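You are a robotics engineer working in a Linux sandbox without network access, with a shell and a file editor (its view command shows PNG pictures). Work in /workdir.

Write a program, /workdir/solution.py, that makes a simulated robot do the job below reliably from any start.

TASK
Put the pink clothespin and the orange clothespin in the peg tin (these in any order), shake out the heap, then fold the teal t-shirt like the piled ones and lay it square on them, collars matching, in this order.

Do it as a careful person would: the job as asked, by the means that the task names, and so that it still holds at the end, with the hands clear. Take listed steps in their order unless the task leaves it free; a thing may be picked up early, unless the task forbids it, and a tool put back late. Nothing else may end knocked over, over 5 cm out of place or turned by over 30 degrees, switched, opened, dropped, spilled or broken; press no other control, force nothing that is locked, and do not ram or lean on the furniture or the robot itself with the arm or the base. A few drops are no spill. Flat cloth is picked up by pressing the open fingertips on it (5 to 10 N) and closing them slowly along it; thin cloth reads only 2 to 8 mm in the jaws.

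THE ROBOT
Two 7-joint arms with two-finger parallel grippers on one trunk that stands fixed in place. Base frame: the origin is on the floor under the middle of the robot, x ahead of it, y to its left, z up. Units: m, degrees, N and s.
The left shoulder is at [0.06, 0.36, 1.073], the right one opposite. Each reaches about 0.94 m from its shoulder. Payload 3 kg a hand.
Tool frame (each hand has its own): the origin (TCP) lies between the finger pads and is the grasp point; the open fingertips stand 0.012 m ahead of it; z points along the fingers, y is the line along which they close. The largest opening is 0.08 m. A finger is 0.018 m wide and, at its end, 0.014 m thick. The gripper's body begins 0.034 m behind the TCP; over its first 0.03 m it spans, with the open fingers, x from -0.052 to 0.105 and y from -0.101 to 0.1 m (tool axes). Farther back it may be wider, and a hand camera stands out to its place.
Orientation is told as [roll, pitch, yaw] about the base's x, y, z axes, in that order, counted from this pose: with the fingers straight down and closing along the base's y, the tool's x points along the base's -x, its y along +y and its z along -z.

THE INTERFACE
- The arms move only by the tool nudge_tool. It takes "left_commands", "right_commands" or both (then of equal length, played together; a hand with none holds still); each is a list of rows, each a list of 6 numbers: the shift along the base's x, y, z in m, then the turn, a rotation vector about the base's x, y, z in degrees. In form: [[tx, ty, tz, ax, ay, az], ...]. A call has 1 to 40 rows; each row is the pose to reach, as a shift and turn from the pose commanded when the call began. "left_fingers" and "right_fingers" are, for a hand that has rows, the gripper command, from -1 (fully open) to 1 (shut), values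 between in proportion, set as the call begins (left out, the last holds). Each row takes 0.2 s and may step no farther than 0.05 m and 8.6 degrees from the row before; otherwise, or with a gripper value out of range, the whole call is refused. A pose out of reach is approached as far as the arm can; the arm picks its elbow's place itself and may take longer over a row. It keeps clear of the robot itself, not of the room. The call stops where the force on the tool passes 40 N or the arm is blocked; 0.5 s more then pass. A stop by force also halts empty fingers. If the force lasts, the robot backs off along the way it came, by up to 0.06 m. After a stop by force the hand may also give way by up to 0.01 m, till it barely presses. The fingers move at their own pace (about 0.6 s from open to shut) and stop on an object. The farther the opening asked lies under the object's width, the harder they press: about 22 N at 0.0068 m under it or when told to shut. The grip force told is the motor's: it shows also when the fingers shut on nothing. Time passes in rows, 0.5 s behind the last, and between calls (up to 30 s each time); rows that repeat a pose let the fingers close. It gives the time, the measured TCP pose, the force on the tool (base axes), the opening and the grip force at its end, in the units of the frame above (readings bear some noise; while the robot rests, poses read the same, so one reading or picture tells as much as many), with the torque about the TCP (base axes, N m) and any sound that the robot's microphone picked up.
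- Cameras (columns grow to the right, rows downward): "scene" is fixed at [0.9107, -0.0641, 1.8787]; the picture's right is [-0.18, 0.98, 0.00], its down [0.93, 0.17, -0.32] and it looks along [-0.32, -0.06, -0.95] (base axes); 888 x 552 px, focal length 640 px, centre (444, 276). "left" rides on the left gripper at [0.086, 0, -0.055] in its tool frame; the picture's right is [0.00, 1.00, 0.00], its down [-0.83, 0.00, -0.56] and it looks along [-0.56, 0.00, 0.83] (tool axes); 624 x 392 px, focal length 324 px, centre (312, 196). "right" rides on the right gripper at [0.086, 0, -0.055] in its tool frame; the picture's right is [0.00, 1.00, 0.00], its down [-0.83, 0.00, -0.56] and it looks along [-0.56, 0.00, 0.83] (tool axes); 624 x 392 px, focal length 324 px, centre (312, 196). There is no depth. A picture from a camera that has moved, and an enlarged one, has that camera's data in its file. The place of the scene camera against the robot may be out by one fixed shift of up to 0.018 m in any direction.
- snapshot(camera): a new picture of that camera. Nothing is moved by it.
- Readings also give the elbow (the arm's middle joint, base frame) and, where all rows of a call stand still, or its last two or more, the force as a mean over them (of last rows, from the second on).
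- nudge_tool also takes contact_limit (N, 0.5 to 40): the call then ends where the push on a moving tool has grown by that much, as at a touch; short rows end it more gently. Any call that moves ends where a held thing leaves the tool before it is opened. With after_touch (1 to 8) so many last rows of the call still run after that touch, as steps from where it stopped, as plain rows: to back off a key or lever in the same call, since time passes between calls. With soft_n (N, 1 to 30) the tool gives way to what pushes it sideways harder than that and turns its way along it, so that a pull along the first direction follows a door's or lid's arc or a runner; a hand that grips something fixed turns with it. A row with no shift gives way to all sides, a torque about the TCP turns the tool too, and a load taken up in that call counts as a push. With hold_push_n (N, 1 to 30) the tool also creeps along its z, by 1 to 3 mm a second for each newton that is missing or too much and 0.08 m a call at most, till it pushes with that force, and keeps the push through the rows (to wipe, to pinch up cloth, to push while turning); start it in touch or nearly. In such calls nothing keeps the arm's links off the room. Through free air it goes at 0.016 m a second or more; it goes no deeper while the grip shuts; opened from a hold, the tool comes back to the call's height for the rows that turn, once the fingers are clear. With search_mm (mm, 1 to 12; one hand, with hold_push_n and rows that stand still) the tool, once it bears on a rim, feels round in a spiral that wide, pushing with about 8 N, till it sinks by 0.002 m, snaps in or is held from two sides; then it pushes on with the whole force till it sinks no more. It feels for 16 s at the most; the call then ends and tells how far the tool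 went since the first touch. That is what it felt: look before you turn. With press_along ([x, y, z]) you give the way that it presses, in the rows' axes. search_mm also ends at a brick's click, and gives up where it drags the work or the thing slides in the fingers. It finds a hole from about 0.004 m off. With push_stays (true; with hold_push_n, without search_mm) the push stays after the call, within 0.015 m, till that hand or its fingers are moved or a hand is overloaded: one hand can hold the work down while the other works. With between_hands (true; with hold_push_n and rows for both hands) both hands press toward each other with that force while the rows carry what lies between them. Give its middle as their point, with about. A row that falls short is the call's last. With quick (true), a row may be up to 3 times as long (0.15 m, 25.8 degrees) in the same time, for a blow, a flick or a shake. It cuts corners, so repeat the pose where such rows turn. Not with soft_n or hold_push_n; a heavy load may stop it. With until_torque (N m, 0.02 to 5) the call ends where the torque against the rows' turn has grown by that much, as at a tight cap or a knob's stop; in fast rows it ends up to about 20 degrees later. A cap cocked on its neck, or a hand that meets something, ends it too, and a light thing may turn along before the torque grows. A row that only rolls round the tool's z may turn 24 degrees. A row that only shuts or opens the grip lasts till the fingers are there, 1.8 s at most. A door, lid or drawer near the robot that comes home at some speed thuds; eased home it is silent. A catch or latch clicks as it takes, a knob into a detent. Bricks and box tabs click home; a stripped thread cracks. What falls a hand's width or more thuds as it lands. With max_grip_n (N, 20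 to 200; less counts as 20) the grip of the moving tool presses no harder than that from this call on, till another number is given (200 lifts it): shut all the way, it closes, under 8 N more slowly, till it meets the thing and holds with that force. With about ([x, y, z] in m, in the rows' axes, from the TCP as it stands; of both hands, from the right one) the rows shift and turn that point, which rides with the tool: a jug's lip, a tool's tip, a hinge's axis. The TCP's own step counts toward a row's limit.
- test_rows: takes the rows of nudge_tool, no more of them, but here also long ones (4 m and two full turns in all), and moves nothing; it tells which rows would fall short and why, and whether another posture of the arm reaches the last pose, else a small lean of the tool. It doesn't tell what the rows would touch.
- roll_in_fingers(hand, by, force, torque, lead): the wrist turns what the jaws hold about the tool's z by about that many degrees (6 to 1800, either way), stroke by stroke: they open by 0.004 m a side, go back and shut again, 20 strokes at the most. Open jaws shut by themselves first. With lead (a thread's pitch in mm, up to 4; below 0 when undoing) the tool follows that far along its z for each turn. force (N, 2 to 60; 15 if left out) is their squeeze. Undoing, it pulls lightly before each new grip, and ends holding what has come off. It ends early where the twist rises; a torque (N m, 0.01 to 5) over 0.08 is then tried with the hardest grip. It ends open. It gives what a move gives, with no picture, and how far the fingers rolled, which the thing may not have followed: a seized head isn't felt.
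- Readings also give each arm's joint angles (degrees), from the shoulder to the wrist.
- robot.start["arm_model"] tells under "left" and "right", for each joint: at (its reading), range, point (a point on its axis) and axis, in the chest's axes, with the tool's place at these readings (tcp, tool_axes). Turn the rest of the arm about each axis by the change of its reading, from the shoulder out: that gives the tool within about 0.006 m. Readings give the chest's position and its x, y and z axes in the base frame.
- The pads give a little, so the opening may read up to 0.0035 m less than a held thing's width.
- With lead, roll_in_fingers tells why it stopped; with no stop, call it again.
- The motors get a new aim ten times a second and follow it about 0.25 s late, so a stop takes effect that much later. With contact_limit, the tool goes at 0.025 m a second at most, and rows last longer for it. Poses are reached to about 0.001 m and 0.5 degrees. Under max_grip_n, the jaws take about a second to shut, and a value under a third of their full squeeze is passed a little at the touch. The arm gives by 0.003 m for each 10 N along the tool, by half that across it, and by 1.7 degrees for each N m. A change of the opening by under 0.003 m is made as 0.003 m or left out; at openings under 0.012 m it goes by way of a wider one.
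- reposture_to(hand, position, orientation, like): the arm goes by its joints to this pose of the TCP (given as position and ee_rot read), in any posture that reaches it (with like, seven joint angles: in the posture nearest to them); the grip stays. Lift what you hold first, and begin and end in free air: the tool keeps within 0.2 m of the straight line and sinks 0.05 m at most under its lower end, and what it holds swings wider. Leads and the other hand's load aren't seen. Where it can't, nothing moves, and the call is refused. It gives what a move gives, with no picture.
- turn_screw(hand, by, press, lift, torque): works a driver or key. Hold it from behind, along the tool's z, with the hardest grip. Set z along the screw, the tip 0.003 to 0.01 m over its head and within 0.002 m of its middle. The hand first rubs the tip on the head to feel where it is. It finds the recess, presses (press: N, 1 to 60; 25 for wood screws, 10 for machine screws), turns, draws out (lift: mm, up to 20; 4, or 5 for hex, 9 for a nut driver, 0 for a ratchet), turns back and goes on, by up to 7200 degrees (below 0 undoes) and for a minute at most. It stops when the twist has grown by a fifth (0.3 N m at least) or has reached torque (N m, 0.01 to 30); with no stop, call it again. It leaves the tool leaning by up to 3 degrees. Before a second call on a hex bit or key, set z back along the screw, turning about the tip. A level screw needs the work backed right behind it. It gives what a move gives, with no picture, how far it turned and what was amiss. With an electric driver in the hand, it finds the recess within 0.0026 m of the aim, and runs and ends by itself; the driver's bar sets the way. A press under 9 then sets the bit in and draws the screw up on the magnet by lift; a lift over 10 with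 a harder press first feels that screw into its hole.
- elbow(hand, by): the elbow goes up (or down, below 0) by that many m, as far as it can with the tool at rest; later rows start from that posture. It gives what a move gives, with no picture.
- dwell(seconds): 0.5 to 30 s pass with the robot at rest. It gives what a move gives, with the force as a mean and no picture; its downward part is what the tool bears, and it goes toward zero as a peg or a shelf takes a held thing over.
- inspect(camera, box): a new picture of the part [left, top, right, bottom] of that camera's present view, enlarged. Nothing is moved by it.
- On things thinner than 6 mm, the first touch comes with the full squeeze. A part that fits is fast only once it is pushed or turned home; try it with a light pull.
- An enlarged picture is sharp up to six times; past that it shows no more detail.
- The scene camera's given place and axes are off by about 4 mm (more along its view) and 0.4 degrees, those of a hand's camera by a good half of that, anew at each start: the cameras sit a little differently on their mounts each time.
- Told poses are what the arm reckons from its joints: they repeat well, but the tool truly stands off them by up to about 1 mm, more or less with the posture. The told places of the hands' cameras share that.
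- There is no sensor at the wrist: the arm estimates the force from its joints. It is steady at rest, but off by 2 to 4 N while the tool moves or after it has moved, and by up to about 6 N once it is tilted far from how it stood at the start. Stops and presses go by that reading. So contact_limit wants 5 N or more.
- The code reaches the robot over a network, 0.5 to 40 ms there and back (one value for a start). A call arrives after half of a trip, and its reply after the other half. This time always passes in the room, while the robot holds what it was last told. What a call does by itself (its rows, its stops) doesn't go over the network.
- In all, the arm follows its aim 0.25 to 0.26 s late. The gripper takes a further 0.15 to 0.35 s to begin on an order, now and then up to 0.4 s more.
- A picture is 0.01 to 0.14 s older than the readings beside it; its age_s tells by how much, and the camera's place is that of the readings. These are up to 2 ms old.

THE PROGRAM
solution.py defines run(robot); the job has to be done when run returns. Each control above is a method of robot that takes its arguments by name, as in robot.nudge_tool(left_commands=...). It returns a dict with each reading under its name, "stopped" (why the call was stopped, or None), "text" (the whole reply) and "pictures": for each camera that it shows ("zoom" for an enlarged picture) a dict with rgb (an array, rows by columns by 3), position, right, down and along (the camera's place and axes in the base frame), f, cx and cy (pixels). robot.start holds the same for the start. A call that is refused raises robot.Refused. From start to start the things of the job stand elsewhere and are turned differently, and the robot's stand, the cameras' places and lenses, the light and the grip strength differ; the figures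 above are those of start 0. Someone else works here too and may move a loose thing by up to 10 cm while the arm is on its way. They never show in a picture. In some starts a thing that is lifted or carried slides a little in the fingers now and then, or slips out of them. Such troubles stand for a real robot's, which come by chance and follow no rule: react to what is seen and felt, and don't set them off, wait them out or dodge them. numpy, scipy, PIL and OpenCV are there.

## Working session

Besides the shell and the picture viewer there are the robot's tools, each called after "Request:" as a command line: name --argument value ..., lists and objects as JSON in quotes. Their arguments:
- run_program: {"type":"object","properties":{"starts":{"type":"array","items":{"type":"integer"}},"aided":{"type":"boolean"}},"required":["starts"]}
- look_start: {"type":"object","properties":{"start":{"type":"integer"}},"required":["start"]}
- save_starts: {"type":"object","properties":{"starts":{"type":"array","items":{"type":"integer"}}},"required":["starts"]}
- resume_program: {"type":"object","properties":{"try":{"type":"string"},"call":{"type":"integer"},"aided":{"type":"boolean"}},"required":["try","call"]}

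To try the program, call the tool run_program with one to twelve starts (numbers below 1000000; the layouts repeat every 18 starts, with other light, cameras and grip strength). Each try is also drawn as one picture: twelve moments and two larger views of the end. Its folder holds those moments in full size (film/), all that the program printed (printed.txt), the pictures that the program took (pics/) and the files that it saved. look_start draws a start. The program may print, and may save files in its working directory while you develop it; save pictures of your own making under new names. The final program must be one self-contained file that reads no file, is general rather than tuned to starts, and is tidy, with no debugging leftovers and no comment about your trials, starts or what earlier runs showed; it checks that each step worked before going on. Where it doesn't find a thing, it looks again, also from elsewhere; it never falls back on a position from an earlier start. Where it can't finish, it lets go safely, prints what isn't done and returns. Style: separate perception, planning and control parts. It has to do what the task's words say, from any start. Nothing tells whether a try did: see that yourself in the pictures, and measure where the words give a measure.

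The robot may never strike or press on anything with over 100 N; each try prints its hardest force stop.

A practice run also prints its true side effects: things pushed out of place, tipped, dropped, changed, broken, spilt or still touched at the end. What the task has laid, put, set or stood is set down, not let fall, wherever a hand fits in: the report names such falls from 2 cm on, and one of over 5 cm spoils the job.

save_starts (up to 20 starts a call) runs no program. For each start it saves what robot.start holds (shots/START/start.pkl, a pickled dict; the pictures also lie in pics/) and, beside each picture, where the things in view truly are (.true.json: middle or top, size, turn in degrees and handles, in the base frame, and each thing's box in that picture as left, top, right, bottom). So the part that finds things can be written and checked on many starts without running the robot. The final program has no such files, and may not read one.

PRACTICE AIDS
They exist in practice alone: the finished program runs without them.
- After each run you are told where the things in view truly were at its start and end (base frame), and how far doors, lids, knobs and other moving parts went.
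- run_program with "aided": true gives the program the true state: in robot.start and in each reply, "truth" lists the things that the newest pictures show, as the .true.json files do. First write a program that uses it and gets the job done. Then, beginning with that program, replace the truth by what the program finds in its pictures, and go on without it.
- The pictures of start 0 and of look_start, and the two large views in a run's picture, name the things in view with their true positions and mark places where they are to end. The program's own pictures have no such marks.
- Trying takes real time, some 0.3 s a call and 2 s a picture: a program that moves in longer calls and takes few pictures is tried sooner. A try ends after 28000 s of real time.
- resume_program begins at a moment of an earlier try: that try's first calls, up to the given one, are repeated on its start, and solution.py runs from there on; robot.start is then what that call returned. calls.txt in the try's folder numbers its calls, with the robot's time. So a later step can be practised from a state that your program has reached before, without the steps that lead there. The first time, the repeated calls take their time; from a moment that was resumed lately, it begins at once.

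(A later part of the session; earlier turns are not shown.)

View /workdir/tmp/a.jpg

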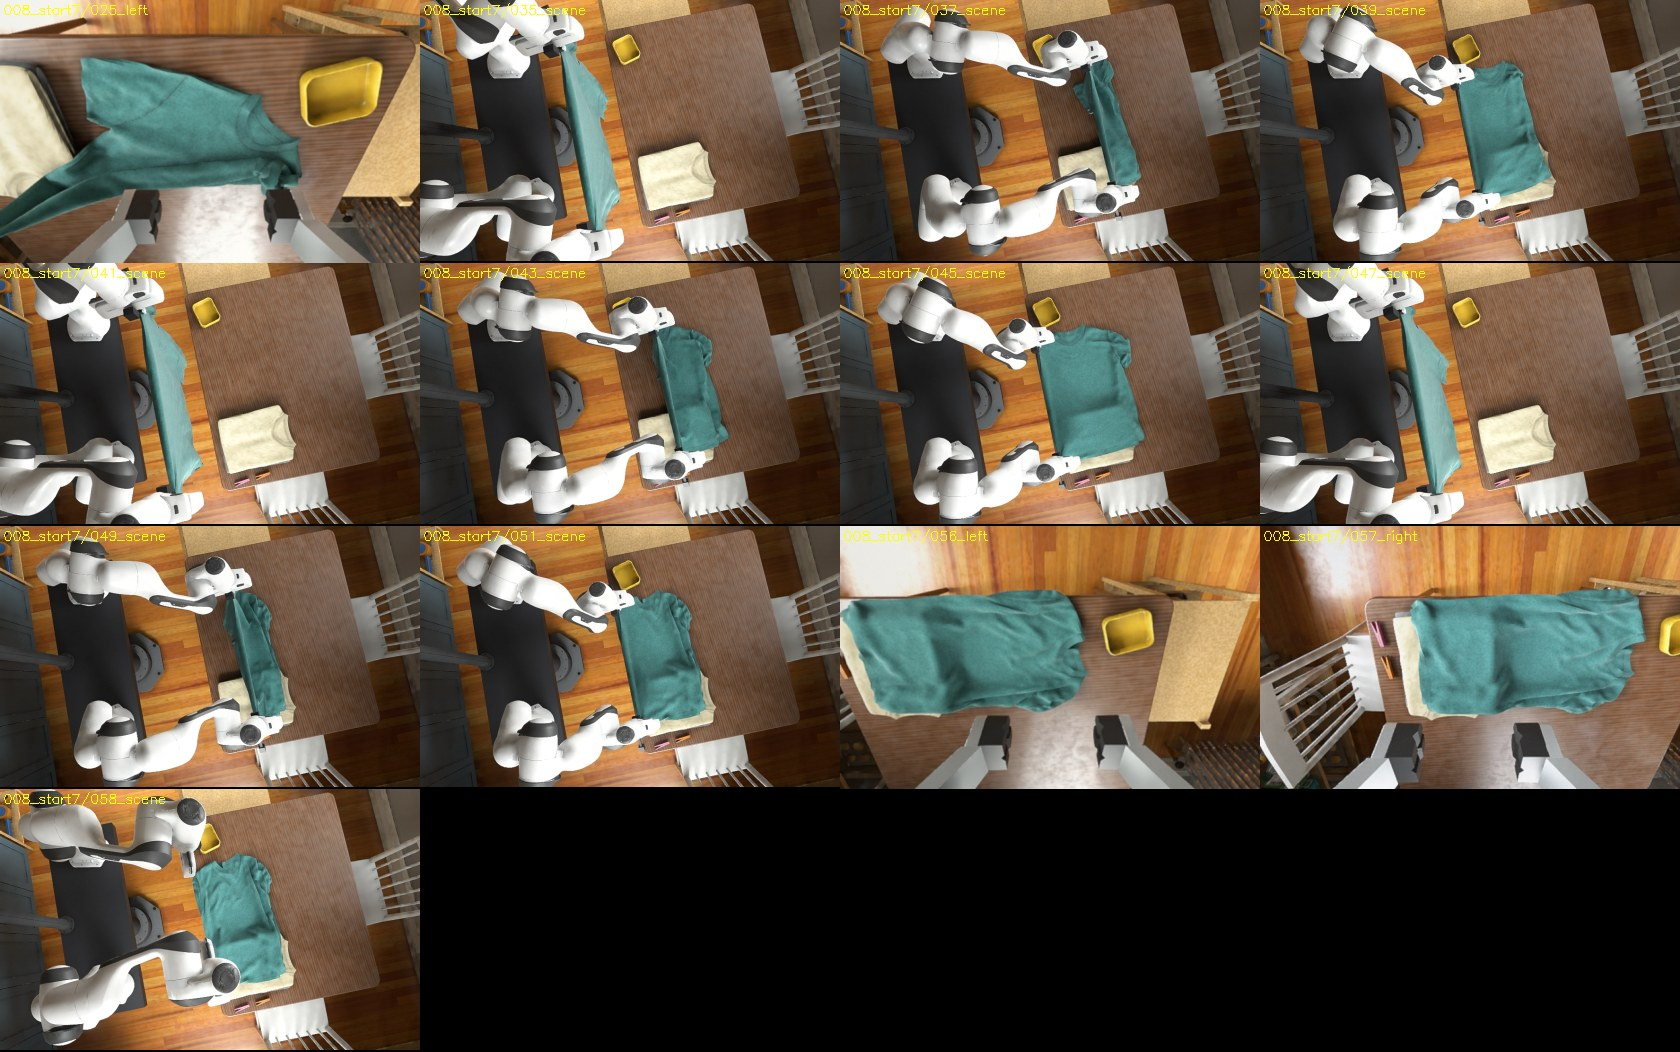

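```bash
cd /workdir; ls; cat ctl.py; cat common.py; cat exp.py
```

```text
common.py
ctl.py
exp.py
kin.py
lg.py
lib.py
mock.py
mont.py
pics
runs
shots
solution.py
start0
t.py
tmp
import numpy as np, time
def print(*a):
    with open("log.txt","a") as f: f.write(" ".join(map(str,a))+"\n")
from scipy.spatial.transform import Rotation as Rot, Slerp
R0=np.diag([-1.,1.,-1.])
def rpy(r=0,p=0,y=0): return Rot.from_euler('xyz',[r,p,y],degrees=True).as_matrix()@R0
def frame(z,x):
    z=np.array(z,float); z/=np.linalg.norm(z); x=np.array(x,float); x=x-z*(x@z); x/=np.linalg.norm(x)
    return np.stack([x,np.cross(z,x),z],1)
def fing(gap): return float(np.clip(1-gap/0.04,-1,1))
class Ctl:
    def __init__(s,robot):
        s.r=robot; s.last=robot.start; s.cmd={}; s.t0=time.time()
        for h in ('left','right'): s.sync(h)
    def pos(s,h): return np.array(s.last[h+'_position'])
    def rot(s,h): return rpy(*s.last[h+'_ee_rot'])
    def gap(s,h): return s.last[h+'_finger_gap']
    def force(s,h): return np.array(s.last[h+'_wrist_force'])
    def sync(s,h): s.cmd[h]=(s.pos(h),s.rot(h))
    def log(s,tag=''):
        L=s.last
        print(f"[{L['time']:.1f}s rt{time.time()-s.t0:.0f}] {tag} stop={L['stopped']}")
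        for h in ('left','right'):
            print('    ',h[0],L[h+'_position'],L[h+'_ee_rot'],'F',L[h+'_wrist_force'],'gap',L[h+'_finger_gap'],'q',L[h+'_joint angles'])
    def rows(s,poses,fingers=None,tag='',**kw):
        """poses: hand -> list of (p,R), equal lengths"""
        k=3 if kw.get('quick') else 1
        fine={h:[] for h in poses}; cur=dict(s.cmd)
        for i in range(len(next(iter(poses.values())))):
            m=1
            for h in poses:
                p,R=poses[h][i]; a=np.linalg.norm(Rot.from_matrix(R@cur[h][1].T).as_rotvec(degrees=True))
                m=max(m,int(np.ceil(np.linalg.norm(p-cur[h][0])/(0.0497*k))),int(np.ceil(a/(8.55*k))))
            if m>1: print('   split row',i,m)
            for h in poses:
                p,R=poses[h][i]; p0,Ra=cur[h]; rv=Rot.from_matrix(R@Ra.T).as_rotvec()
                fine[h]+=[(p0+(p-p0)*j/m,Rot.from_rotvec(rv*j/m).as_matrix()@Ra) for j in range(1,m+1)]; cur[h]=(p,R)
        poses=fine
        n=len(next(iter(poses.values())))
        for a in range(0,n,40):
            args=dict(kw)
            for h,ps in poses.items():
                p0,Ra=s.cmd[h]
                args[h+'_commands']=[list(map(float,np.r_[p-p0,Rot.from_matrix(R@Ra.T).as_rotvec(degrees=True)])) for p,R in ps[a:a+40]]
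                if fingers and h in fingers and a==0: args[h+'_fingers']=float(fingers[h])
            s.last=s.r.nudge_tool(**args)
            for h,ps in poses.items():
                p,R=ps[a:a+40][-1]
                if s.last['stopped'] or np.linalg.norm(p-s.pos(h))>0.006 or 'hold_push_n' in kw: s.sync(h)
                else: s.cmd[h]=(np.array(p,float),R)
            if s.last['stopped']: break
        s.log(tag)
        return s.last
    def path(s,way,step=0.045,turn=8.0,hold=0,**kw):
        """way: hand -> list of waypoints (p,R); p or R may be None"""
        poses={h:[] for h in way}; cur={h:s.cmd[h] for h in way}
        for k in range(len(next(iter(way.values())))):
            seg={}; n=1
            for h in way:
                p,R=way[h][k]; p0,Ra=cur[h]
                p=p0 if p is None else np.array(p,float); R=Ra if R is None else R
                rv=Rot.from_matrix(R@Ra.T).as_rotvec()
                n=max(n,int(np.ceil(np.linalg.norm(p-p0)/step-1e-6)),int(np.ceil(np.degrees(np.linalg.norm(rv))/turn-1e-6)))
                seg[h]=(p0,Ra,p,rv); cur[h]=(p,R)
            for h,(p0,Ra,p,rv) in seg.items():
                poses[h]+=[(p0+(p-p0)*i/n,Rot.from_rotvec(rv*i/n).as_matrix()@Ra) for i in range(1,n+1)]
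        for h in way: poses[h]+=[poses[h][-1]]*hold
        return s.rows(poses,**kw)
    def move(s,h,p=None,R=None,f=None,**kw):
        return s.path({h:[(p,R)]},fingers=None if f is None else {h:f},**kw)
    def move2(s,pl=None,Rl=None,pr=None,Rr=None,f=None,**kw):
        return s.path({'left':[(pl,Rl)],'right':[(pr,Rr)]},fingers=None if f is None else {'left':f,'right':f},**kw)
    def snap(s,c):
        r=s.r.snapshot(camera=c); return r['pictures'][c]
    def truth(s,name):
        for t in s.last.get('truth',[]):
            if t['name']==name: return t
def shirt(c,cam='scene'):
    r=c.r.snapshot(camera=cam)
    t=[x for x in r.get('truth',[]) if x['name']=='teal t-shirt']
    if not t:
        t=[x for x in c.r.snapshot(camera='scene').get('truth',[]) if x['name']=='teal t-shirt']
    t=t[0]; print('   SHIRT',t['own_corners'],t['neck'],t['lies_open'],t['corners'],t['top_z']); return np.array(t['own_corners']+[t['neck']])
SH={'left':np.array([0.06,0.36]),'right':np.array([0.06,-0.36])}
def lean(h,p,yaw,tilt):
    d=np.array(p[:2])-SH[h]; d/=np.linalg.norm(d)
    return Rot.from_rotvec(np.radians(tilt)*np.array([d[1],-d[0],0])).as_matrix()@rpy(0,0,yaw)
def fwd(yaw,tilt): return Rot.from_euler('y',-tilt,degrees=True).as_matrix()@rpy(0,0,yaw)
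def need(h,p):
    return float(np.interp(np.linalg.norm(np.array(p[:2])-SH[h]),[0.785,0.83,0.86,0.875],[0,15,30,45]))
def pinch(c,h,p,yaw,gap=0.045,z=0.75):
    R=lean(h,p,yaw,need(h,p))
    c.path({h:[([p[0],p[1],z+0.13],R),([p[0],p[1],z+0.035],R)]},fingers={h:fing(gap)},tag='above')
    c.move(h,[p[0],p[1],z+0.008],contact_limit=6,tag='touch')
    c.move(h,f=1,tag='close')
def pinch2(c,P,yaw,gap=0.03):
    R={h:lean(h,P[h],yaw[h],need(h,P[h])) for h in P}
    c.path({h:[(np.array(P[h])+[0,0,0.13],R[h]),(np.array(P[h])+[0,0,0.035],R[h])] for h in P},fingers={h:fing(gap) for h in P},tag='above')
    for h in P: c.move(h,np.array(P[h])+[0,0,0.006],contact_limit=6,tag='touch')
    c.path({h:[(None,None)] for h in P},fingers={h:1 for h in P},tag='close')
STARTX={0.5046:0,0.6081:1,0.5667:2,0.6719:3,0.3334:4,0.4792:5,0.4814:6,0.4078:7,0.5684:8,0.4058:9,0.4815:10,0.3344:11,0.4837:12,0.4057:13,0.524:14,0.5711:15,0.4077:16,0.6441:17}
def view(c,y=-0.13):
    c.move2([0.52,y+0.2,1.3],rpy(0,10,0),[0.52,y-0.2,1.3],rpy(0,10,0),tag='view',step=0.1,turn=20,quick=True,hold=1)
    c.snap('left'); c.snap('right'); return shirt(c)
def auto(h,p,yaw,least=0,reach=0.695):
    r=np.linalg.norm(np.array(p[:2])-SH[h]); dz=p[2]-1.073
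    t=np.radians(np.arange(least,95,1.0))
    d=np.hypot(r-0.207*np.sin(t)-0.088*np.cos(t),dz+0.207*np.cos(t)-0.088*np.sin(t))
    ok=np.nonzero(d<=max(reach,d.min()+0.004))[0][0]
    return lean(h,p,yaw,np.degrees(t[ok]))
def soft(h,p,yaw):
    r=np.linalg.norm(np.array(p[:2])-SH[h])
    return lean(h,p,yaw,float(np.clip(50+100*(r-0.7)+100*max(p[2]-1.45,-0.35),15,85)))
def run(robot):
    c=Ctl(robot)
    pinch(c,'left',[0.632,0.0],-45,gap=0.04)
    yl,yr=0.09,-0.465
    def both(x,z,dz=0.0):
        a=np.array([x,yl,z+dz/2]); b=np.array([x,yr,z-dz/2]); return (a,soft('left',a,-90)),(b,soft('right',b,90))
    def play(tr,tag,quick=True):
        rows=[both(*r) for r in tr]
        c.rows({'left':[r[0] for r in rows],'right':[r[1] for r in rows]},quick=quick,tag=tag)
    def goto(*L,hold=0):
        c.path({'left':[both(*w)[0] for w in L],'right':[both(*w)[1] for w in L]},hold=hold,tag='goto')
    a,b=both(0.6,1.36)
    c.path({'left':[([0.63,0.02,1.0],None),a],'right':[([0.75,-0.42,1.05],None),b]},tag='side')
    c.move2(a[0]+[0,0.04,0],None,b[0]-[0,0.04,0],None,contact_limit=5,tag='taut')
    d=c.pos('left')[1]-c.pos('right')[1]-0.004; yl=yr+d; print('d',d)
    for tr in ([(0.53,1.36),(0.67,1.36),(0.80,1.34),(0.85,1.21),(0.85,1.07),(0.80,0.95)],
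               [(0.53,1.36),(0.67,1.36),(0.80,1.36),(0.84,1.33),(0.82,1.20),(0.78,1.07),(0.74,0.95)],
               [(0.53,1.36),(0.67,1.36),(0.80,1.36),(0.82,1.23),(0.78,1.10),(0.72,0.98)]):
        goto((0.6,1.36),(0.40,1.36),hold=4); shirt(c)
        play(tr,'fling'); shirt(c)
        goto((0.56,0.81,-0.03)); shirt(c)
    c.move2(f=fing(0.04),tag='open')
    goto((0.54,0.92))
    view(c)
```

```bash
cd /workdir; cat lib.py kin.py mock.py lg.py mont.py; ls runs runs/008_start7 runs/008_start7/pics
```

```text
import numpy as np, cv2, json, pickle
def loadpic(path):
    p=json.load(open(path.replace('.png','.json')))
    p={k:(np.array(v) if isinstance(v,list) else v) for k,v in p.items()}
    p['rgb']=cv2.imread(path)[:,:,::-1].copy()
    return p
def project(p,X):
    d=np.asarray(X,float)-p['position']
    z=d@p['along']
    return np.stack([p['cx']+p['f']*(d@p['right'])/z,p['cy']+p['f']*(d@p['down'])/z],-1)
def ortho(p,z=0.75,x=(0.4,1.45),y=(-0.75,0.6),res=0.002):
    # top view: up = +x, left = +y
    xs=np.arange(x[1],x[0],-res); ys=np.arange(y[1],y[0],-res)
    X,Y=np.meshgrid(xs,ys,indexing='ij')
    uv=project(p,np.stack([X,Y,np.full_like(X,z)],-1)).astype(np.float32)-0.5
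    return cv2.remap(p['rgb'],uv[...,0],uv[...,1],cv2.INTER_CUBIC)
def grid(im,x=(0.4,1.45),y=(-0.75,0.6),res=0.002,step=0.1):
    im=np.ascontiguousarray(im)
    for v in np.arange(np.ceil(x[0]/step)*step,x[1],step):
        r=int((x[1]-v)/res); im[min(r,im.shape[0]-1),::4]=255; cv2.putText(im,f'{v:.1f}',(0,r),0,0.4,(255,255,0),1)
    for v in np.arange(np.ceil(y[0]/step)*step,y[1],step):
        c=int((y[1]-v)/res); im[::4,min(c,im.shape[1]-1)]=255; cv2.putText(im,f'{v:.1f}',(c,12),0,0.4,(255,255,0),1)
    return im
def save(path,rgb): cv2.imwrite(path,np.ascontiguousarray(rgb[:,:,::-1]))
import numpy as np, pickle
from scipy.spatial.transform import Rotation as Rot
from scipy.optimize import least_squares
from ctl import rpy, frame
M=pickle.load(open('/workdir/shots/0/start.pkl','rb'))['arm_model']
CH=np.array([0,0,1.073])
def rod(a,t):
    K=np.array([[0,-a[2],a[1]],[a[2],0,-a[0]],[-a[1],a[0],0]]); return np.eye(3)+np.sin(t)*K+(1-np.cos(t))*K@K
def fk(h,q,full=False):
    m=M[h]; R=np.eye(3); t=np.zeros(3); pts=[]; axs=[]
    for i in range(7):
        a=np.array(m['axis'][i]); a/=np.linalg.norm(a); p=np.array(m['point'][i])
        pts.append(R@p+t+CH); axs.append(R@a)
        Ri=rod(a,np.radians(q[i]-m['at'][i])); t=t+R@(p-Ri@p); R=R@Ri
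    P=R@np.array(m['tcp'])+t+CH; T=R@np.array(m['tool_axes']).T
    return (P,T,np.array(pts),np.array(axs)) if full else (P,T)
def ik(h,p,R,q0=None,it=60):
    m=M[h]; q=np.array(m['at'] if q0 is None else q0,float); lo,hi=np.array(m['range']).T
    for _ in range(it):
        P,T,pts,axs=fk(h,q,True)
        e=np.r_[np.array(p)-P,0.3*Rot.from_matrix(R@T.T).as_rotvec()]
        if np.linalg.norm(e)<2e-4: break
        J=np.vstack([np.cross(axs,P-pts).T,0.3*axs.T])
        free=np.ones(7,bool)
        for _ in range(2):
            Jf=J*free; dq=np.degrees(Jf.T@np.linalg.solve(Jf@Jf.T+1e-4*np.eye(6),e))
            free&=~(((q>=hi-1e-6)&(dq>0))|((q<=lo+1e-6)&(dq<0)))
        dq*=min(1,10/max(1e-9,np.abs(dq).max()))
        q=np.clip(q+dq,lo,hi)
    return q,np.linalg.norm(e[:3]),np.degrees(np.linalg.norm(e[3:])/0.3)
def follow(h,way,q0=None,verbose=True):
    q=np.array(M[h]['at'] if q0 is None else q0,float)
    for p,R in way:
        P,T=fk(h,q); rv=Rot.from_matrix(R@T.T).as_rotvec(); worst=0
        for i in range(1,11):
            q,e,a=ik(h,P+(np.array(p)-P)*i/10,Rot.from_rotvec(rv*i/10).as_matrix()@T,q); worst=max(worst,e)
        if verbose: print(h,np.round(p,2),'q',np.round(q),'err %.3f %.1f worst %.3f'%(e,a,worst))
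    return q
import sys,runpy,numpy as np,pickle,os
from kin import *
from ctl import R0
class Refused(Exception): pass
class Mock:
    Refused=Refused
    def __init__(s,n=7,q=None,K=None):
        s.start=pickle.load(open(f'/workdir/shots/{n}/start.pkl','rb')); s.t=0
        s.q={h:np.array(q[h] if q else s.start[h+'_joint angles'],float) for h in ('left','right')}
        s.cmd={h:fk(h,s.q[h]) for h in s.q}; s.gap={h:0.08 for h in s.q}
        K=K or [[0.58,-0.47,0.79],[1.02,-0.47,0.75],[1.13,0.06,0.75],[0.52,0.06,0.72],[0.8,0.2,0.75]]
        s.truth=[{'name':'teal t-shirt','own_corners':K[:4],'neck':K[4],'lies_open':1,'corners':[],'top_z':0,'centre':[0.73,0,0.79]}]
        s.start['truth']=s.truth
        if q: s.start.update(s.reply())
    def reply(s):
        d=dict(s.start); d.update(time=s.t,stopped=None,truth=s.truth)
        for h in s.q:
            P,T=fk(h,s.q[h]); d[h+'_position']=list(P.round(4)); d[h+'_ee_rot']=list(Rot.from_matrix(T@R0).as_euler('xyz',degrees=True)); d[h+'_joint angles']=list(s.q[h].round()); d[h+'_finger_gap']=s.gap[h]
        return d
    def snapshot(s,camera): return s.reply()
    def dwell(s,seconds): s.t+=seconds; return s.reply()
    def nudge_tool(s,quick=False,**a):
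        k=3 if quick else 1; s.n=getattr(s,'n',0)+1
        for h in s.q:
            if h+'_commands' not in a: continue
            rows=np.array(a[h+'_commands']); assert 1<=len(rows)<=40
            if h+'_fingers' in a: s.gap[h]=max(0.003,(1-a[h+'_fingers'])*0.04)
            p0,Ra=s.cmd[h]; prev=np.zeros(6); worst=0; dq=0
            for r in rows:
                assert np.linalg.norm(r[:3]-prev[:3])<=0.05*k+1e-9
                assert (Rot.from_rotvec(r[3:],degrees=True)*Rot.from_rotvec(prev[3:],degrees=True).inv()).magnitude()<=np.radians(8.6*k)
                prev=r; s.cmd[h]=(p0+r[:3],Rot.from_rotvec(r[3:],degrees=True).as_matrix()@Ra)
                q,e,an=ik(h,*s.cmd[h],s.q[h]); dq=max(dq,np.abs(q-s.q[h]).max()); s.q[h]=q; worst=max(worst,e)
            if worst>0.002 or dq>25: print('call',s.n,h,'short %.3f'%worst,'dq %.0f'%dq,s.cmd[h][0].round(3),s.q[h].round())
        s.t+=0.5+0.2*len(rows); return s.reply()
if __name__=='__main__':
    q=eval(sys.argv[2]) if len(sys.argv)>2 else None
    m=Mock(int(sys.argv[1]),q and {'left':q[0],'right':q[1]})
    os.chdir('/workdir/tmp'); open('log.txt','w')
    runpy.run_path('/workdir/solution.py')['run'](m); print('time',m.t); os.system('grep split log.txt')
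import sys,re
for d in sys.argv[1:]:
    L=open(d+'/log.txt').read().split('\n'); print('==',d); out=[]
    for i,l in enumerate(L):
        if l.startswith('['):
            m=re.match(r'\[(.*?)s rt(\d+)\] (.*?) ?stop=(.*)',l); g=[re.search(r'gap (\S+)',L[i+k]).group(1) for k in (1,2)]
            st='' if m.group(4)=='None' or 'changed by as much' in m.group(4) else ' !!'+m.group(4)[:110]
            out.append(f"{m.group(1)} {m.group(3)} {float(g[0])*1000:.1f}/{float(g[1])*1000:.1f}{st}")
        elif 'SHIRT' in l and '-s' in sys.argv[0:1]: out.append(l)
    print('; '.join(out), 'rt',m.group(2))
import sys,cv2,numpy as np,glob
def mont(paths,cols=3,w=600,out='tmp/a.jpg'):
    ims=[]
    for p in paths:
        im=cv2.imread(p) if isinstance(p,str) else p
        im=cv2.resize(im,(w,int(w*im.shape[0]/im.shape[1])),interpolation=cv2.INTER_AREA if w<im.shape[1] else cv2.INTER_CUBIC)
        if isinstance(p,str): cv2.putText(im,p.replace('runs/','').replace('pics/','').replace('.png',''),(3,14),0,0.45,(0,255,255),1)
        ims.append(im)
    h=max(i.shape[0] for i in ims); ims=[np.pad(i,((0,h-i.shape[0]),(0,0),(0,0))) for i in ims]
    while len(ims)%cols: ims.append(ims[0]*0)
    cv2.imwrite(out,np.vstack([np.hstack(ims[i:i+cols]) for i in range(0,len(ims),cols)]),[1,88])
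if __name__=='__main__':
    mont([p for a in sys.argv[3:] for p in sorted(glob.glob(a))],int(sys.argv[1]),int(sys.argv[2]))
runs:
002_start3
003_start7
004_start11
004_start7
005_start1
005_start11
005_start17
005_start3
005_start5
005_start7
006_start0
006_start1
006_start11
006_start17
006_start2
006_start3
006_start4
006_start7
007_start7
008_start7

runs/008_start7:
calls.txt
film
film.png
log.txt
pics
printed.txt
solution.py

runs/008_start7/pics:
025_left.json
025_left.png
035_scene.json
035_scene.png
037_scene.json
037_scene.png
039_scene.json
039_scene.png
041_scene.json
041_scene.png
043_scene.json
043_scene.png
045_scene.json
045_scene.png
047_scene.json
047_scene.png
049_scene.json
049_scene.png
051_scene.json
051_scene.png
056_left.json
056_left.png
057_right.json
057_right.png
058_scene.json
058_scene.png
```

View /workdir/start0/pics/000_scene.png

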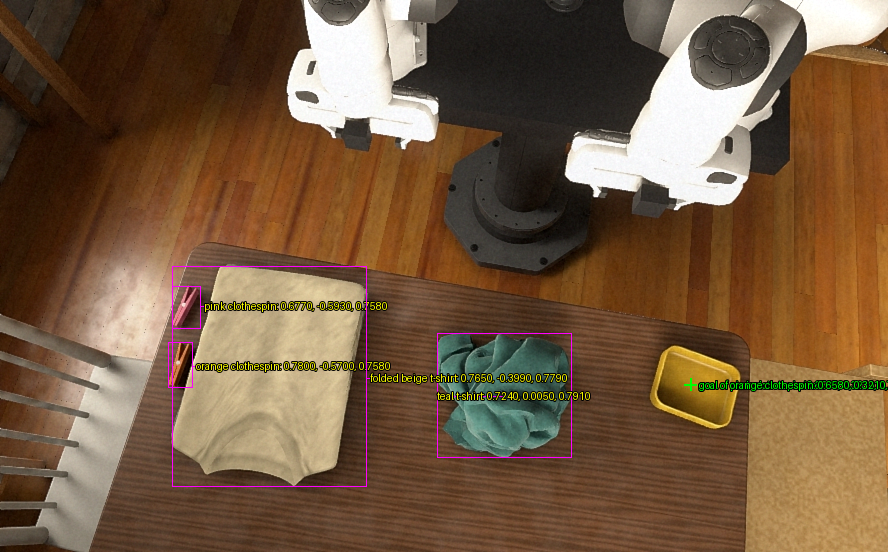

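```bash
cd /workdir; cat runs/008_start7/calls.txt | cut -c1-200; grep SHIRT runs/008_start7/log.txt; python3 mont.py 3 640 'runs/008_start7/pics/045_scene.png' 'runs/008_start7/pics/05[678]*.png'; cat shots/0/pics/*scene*.true.json | head -150
```

```text
1 2.1 s nudge_tool
2 4.8 s nudge_tool
3 6.8 s nudge_tool
4 8.9 s nudge_tool
5 13.3 s nudge_tool
6 15.1 s nudge_tool
7 17.3 s nudge_tool
8 17.3 s snapshot
9 21.1 s nudge_tool
10 22.4 s nudge_tool
11 23.9 s nudge_tool
12 24.0 s snapshot
13 29.1 s nudge_tool
14 29.2 s snapshot
15 33.5 s nudge_tool
16 33.5 s snapshot
17 35.6 s nudge_tool
18 39.5 s nudge_tool
19 39.6 s snapshot
20 41.9 s nudge_tool
21 43.7 s nudge_tool
22 49.2 s nudge_tool
23 52.8 s nudge_tool
24 54.5 s nudge_tool
25 57.0 s nudge_tool
26 57.1 s snapshot
27 59.4 s nudge_tool
28 59.4 s snapshot
29 61.3 s nudge_tool
30 61.4 s snapshot
31 66.3 s nudge_tool
32 66.3 s snapshot
33 68.6 s nudge_tool
34 68.6 s snapshot
35 70.4 s nudge_tool
36 70.4 s snapshot
37 75.4 s nudge_tool
38 75.4 s snapshot
39 77.9 s nudge_tool
40 77.9 s snapshot
41 79.7 s nudge_tool
42 79.7 s snapshot
43 80.8 s nudge_tool
44 82.7 s nudge_tool
45 85.5 s nudge_tool
46 85.5 s snapshot
47 85.5 s snapshot
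48 85.6 s snapshot
   SHIRT [[0.412, -0.501, 1.344], [0.461, -0.434, 0.913], [0.492, 0.069, 0.818], [0.386, 0.032, 1.218]] [0.421, 0.181, 1.159] 0.17 [[0.405, 0.207, 1.087], [0.4, -0.497, 1.347], [0.412, -0.501, 1.344], [0.441, 0.19, 1.238]] 1.358
   SHIRT [[0.811, -0.5, 0.933], [0.857, -0.426, 0.791], [0.755, 0.085, 0.757], [0.783, 0.033, 0.807]] [0.86, 0.178, 0.76] 0.34 [[0.933, 0.197, 0.758], [0.792, 0.148, 0.943], [0.8, -0.496, 0.935], [0.97, -0.442, 0.785]] 0.949
   SHIRT [[0.57, -0.501, 0.808], [0.856, -0.426, 0.791], [0.751, 0.087, 0.753], [0.661, 0.03, 0.751]] [0.742, 0.18, 0.752] 0.66 [[0.874, 0.162, 0.753], [0.551, 0.148, 0.788], [0.558, -0.496, 0.811], [0.924, -0.426, 0.795]] 0.821
   SHIRT [[0.41, -0.502, 1.344], [0.476, -0.439, 0.915], [0.485, 0.07, 0.816], [0.394, 0.035, 1.215]] [0.413, 0.179, 1.157] 0.17 [[0.434, 0.191, 1.236], [0.394, 0.202, 1.083], [0.398, -0.498, 1.346], [0.473, -0.45, 0.918]] 1.359
   SHIRT [[0.752, -0.5, 0.935], [1.022, -0.442, 0.76], [0.997, 0.068, 0.751], [0.728, 0.039, 0.801]] [0.767, 0.173, 0.752] 0.52 [[1.034, 0.074, 0.754], [0.769, 0.186, 0.819], [0.74, -0.497, 0.937], [1.022, -0.442, 0.76]] 0.948
   SHIRT [[0.571, -0.501, 0.807], [0.989, -0.445, 0.764], [0.996, 0.069, 0.751], [0.659, 0.032, 0.751]] [0.739, 0.177, 0.752] 0.83 [[1.03, 0.077, 0.758], [0.551, 0.146, 0.788], [0.559, -0.498, 0.81], [0.994, -0.451, 0.753]] 0.82
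   SHIRT [[0.412, -0.502, 1.342], [0.467, -0.453, 0.91], [0.49, 0.067, 0.815], [0.388, 0.034, 1.214]] [0.405, 0.177, 1.156] 0.18 [[0.389, 0.199, 1.082], [0.4, -0.499, 1.345], [0.46, -0.46, 0.9], [0.418, 0.194, 1.235]] 1.36
   SHIRT [[0.732, -0.501, 0.962], [0.869, -0.452, 0.799], [0.917, 0.046, 0.751], [0.677, 0.038, 0.837]] [0.736, 0.162, 0.778] 0.39 [[0.878, 0.131, 0.76], [0.745, 0.185, 0.853], [0.72, -0.498, 0.964], [0.89, -0.452, 0.797]] 0.978
   SHIRT [[0.571, -0.501, 0.807], [0.869, -0.452, 0.8], [0.917, 0.046, 0.751], [0.625, 0.033, 0.751]] [0.71, 0.16, 0.752] 0.65 [[0.878, 0.131, 0.76], [0.557, 0.145, 0.777], [0.56, -0.498, 0.809], [0.887, -0.45, 0.798]] 0.829
   SHIRT [[0.561, -0.488, 0.76], [0.869, -0.452, 0.8], [0.917, 0.046, 0.751], [0.623, 0.031, 0.751]] [0.709, 0.16, 0.752] 0.66 [[0.877, 0.131, 0.76], [0.538, 0.115, 0.764], [0.561, -0.488, 0.76], [0.887, -0.45, 0.798]] 0.829
{"time_s": 0.0, "things": [{"name": "pink clothespin", "centre": [0.677, -0.593, 0.758], "size": [0.018, 0.076, 0.016], "yaw": -98.0, "tilt": 0, "foot_top_z": [0.75, 0.766], "box": [172, 286, 200, 328]}, {"name": "peg tin inside", "top": [0.658, 0.321, 0.754], "size": [0.124, 0.104], "yaw": -101.0}, {"name": "orange clothespin", "centre": [0.78, -0.57, 0.758], "size": [0.018, 0.076, 0.016], "yaw": -90.0, "tilt": 0, "foot_top_z": [0.75, 0.766], "box": [168, 342, 192, 387]}, {"name": "teal t-shirt", "centre": [0.724, 0.005, 0.791], "corners": [[0.789, 0.09, 0.808], [0.624, 0.069, 0.758], [0.649, -0.124, 0.759], [0.827, -0.066, 0.759]], "top_z": 0.881, "own_corners": [[0.629, -0.008, 0.759], [0.732, 0.027, 0.751], [0.638, -0.102, 0.758], [0.649, 0.069, 0.751]], "lies_open": 0.12, "neck": [0.83, -0.029, 0.754], "box": [437, 333, 571, 457]}, {"name": "folded beige t-shirt", "centre": [0.765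, -0.399, 0.779], "size": [0.286, 0.372, 0.02], "yaw": -87.0, "tilt": 0, "foot_top_z": [0.77, 0.789], "box": [172, 266, 366, 486]}]}
```

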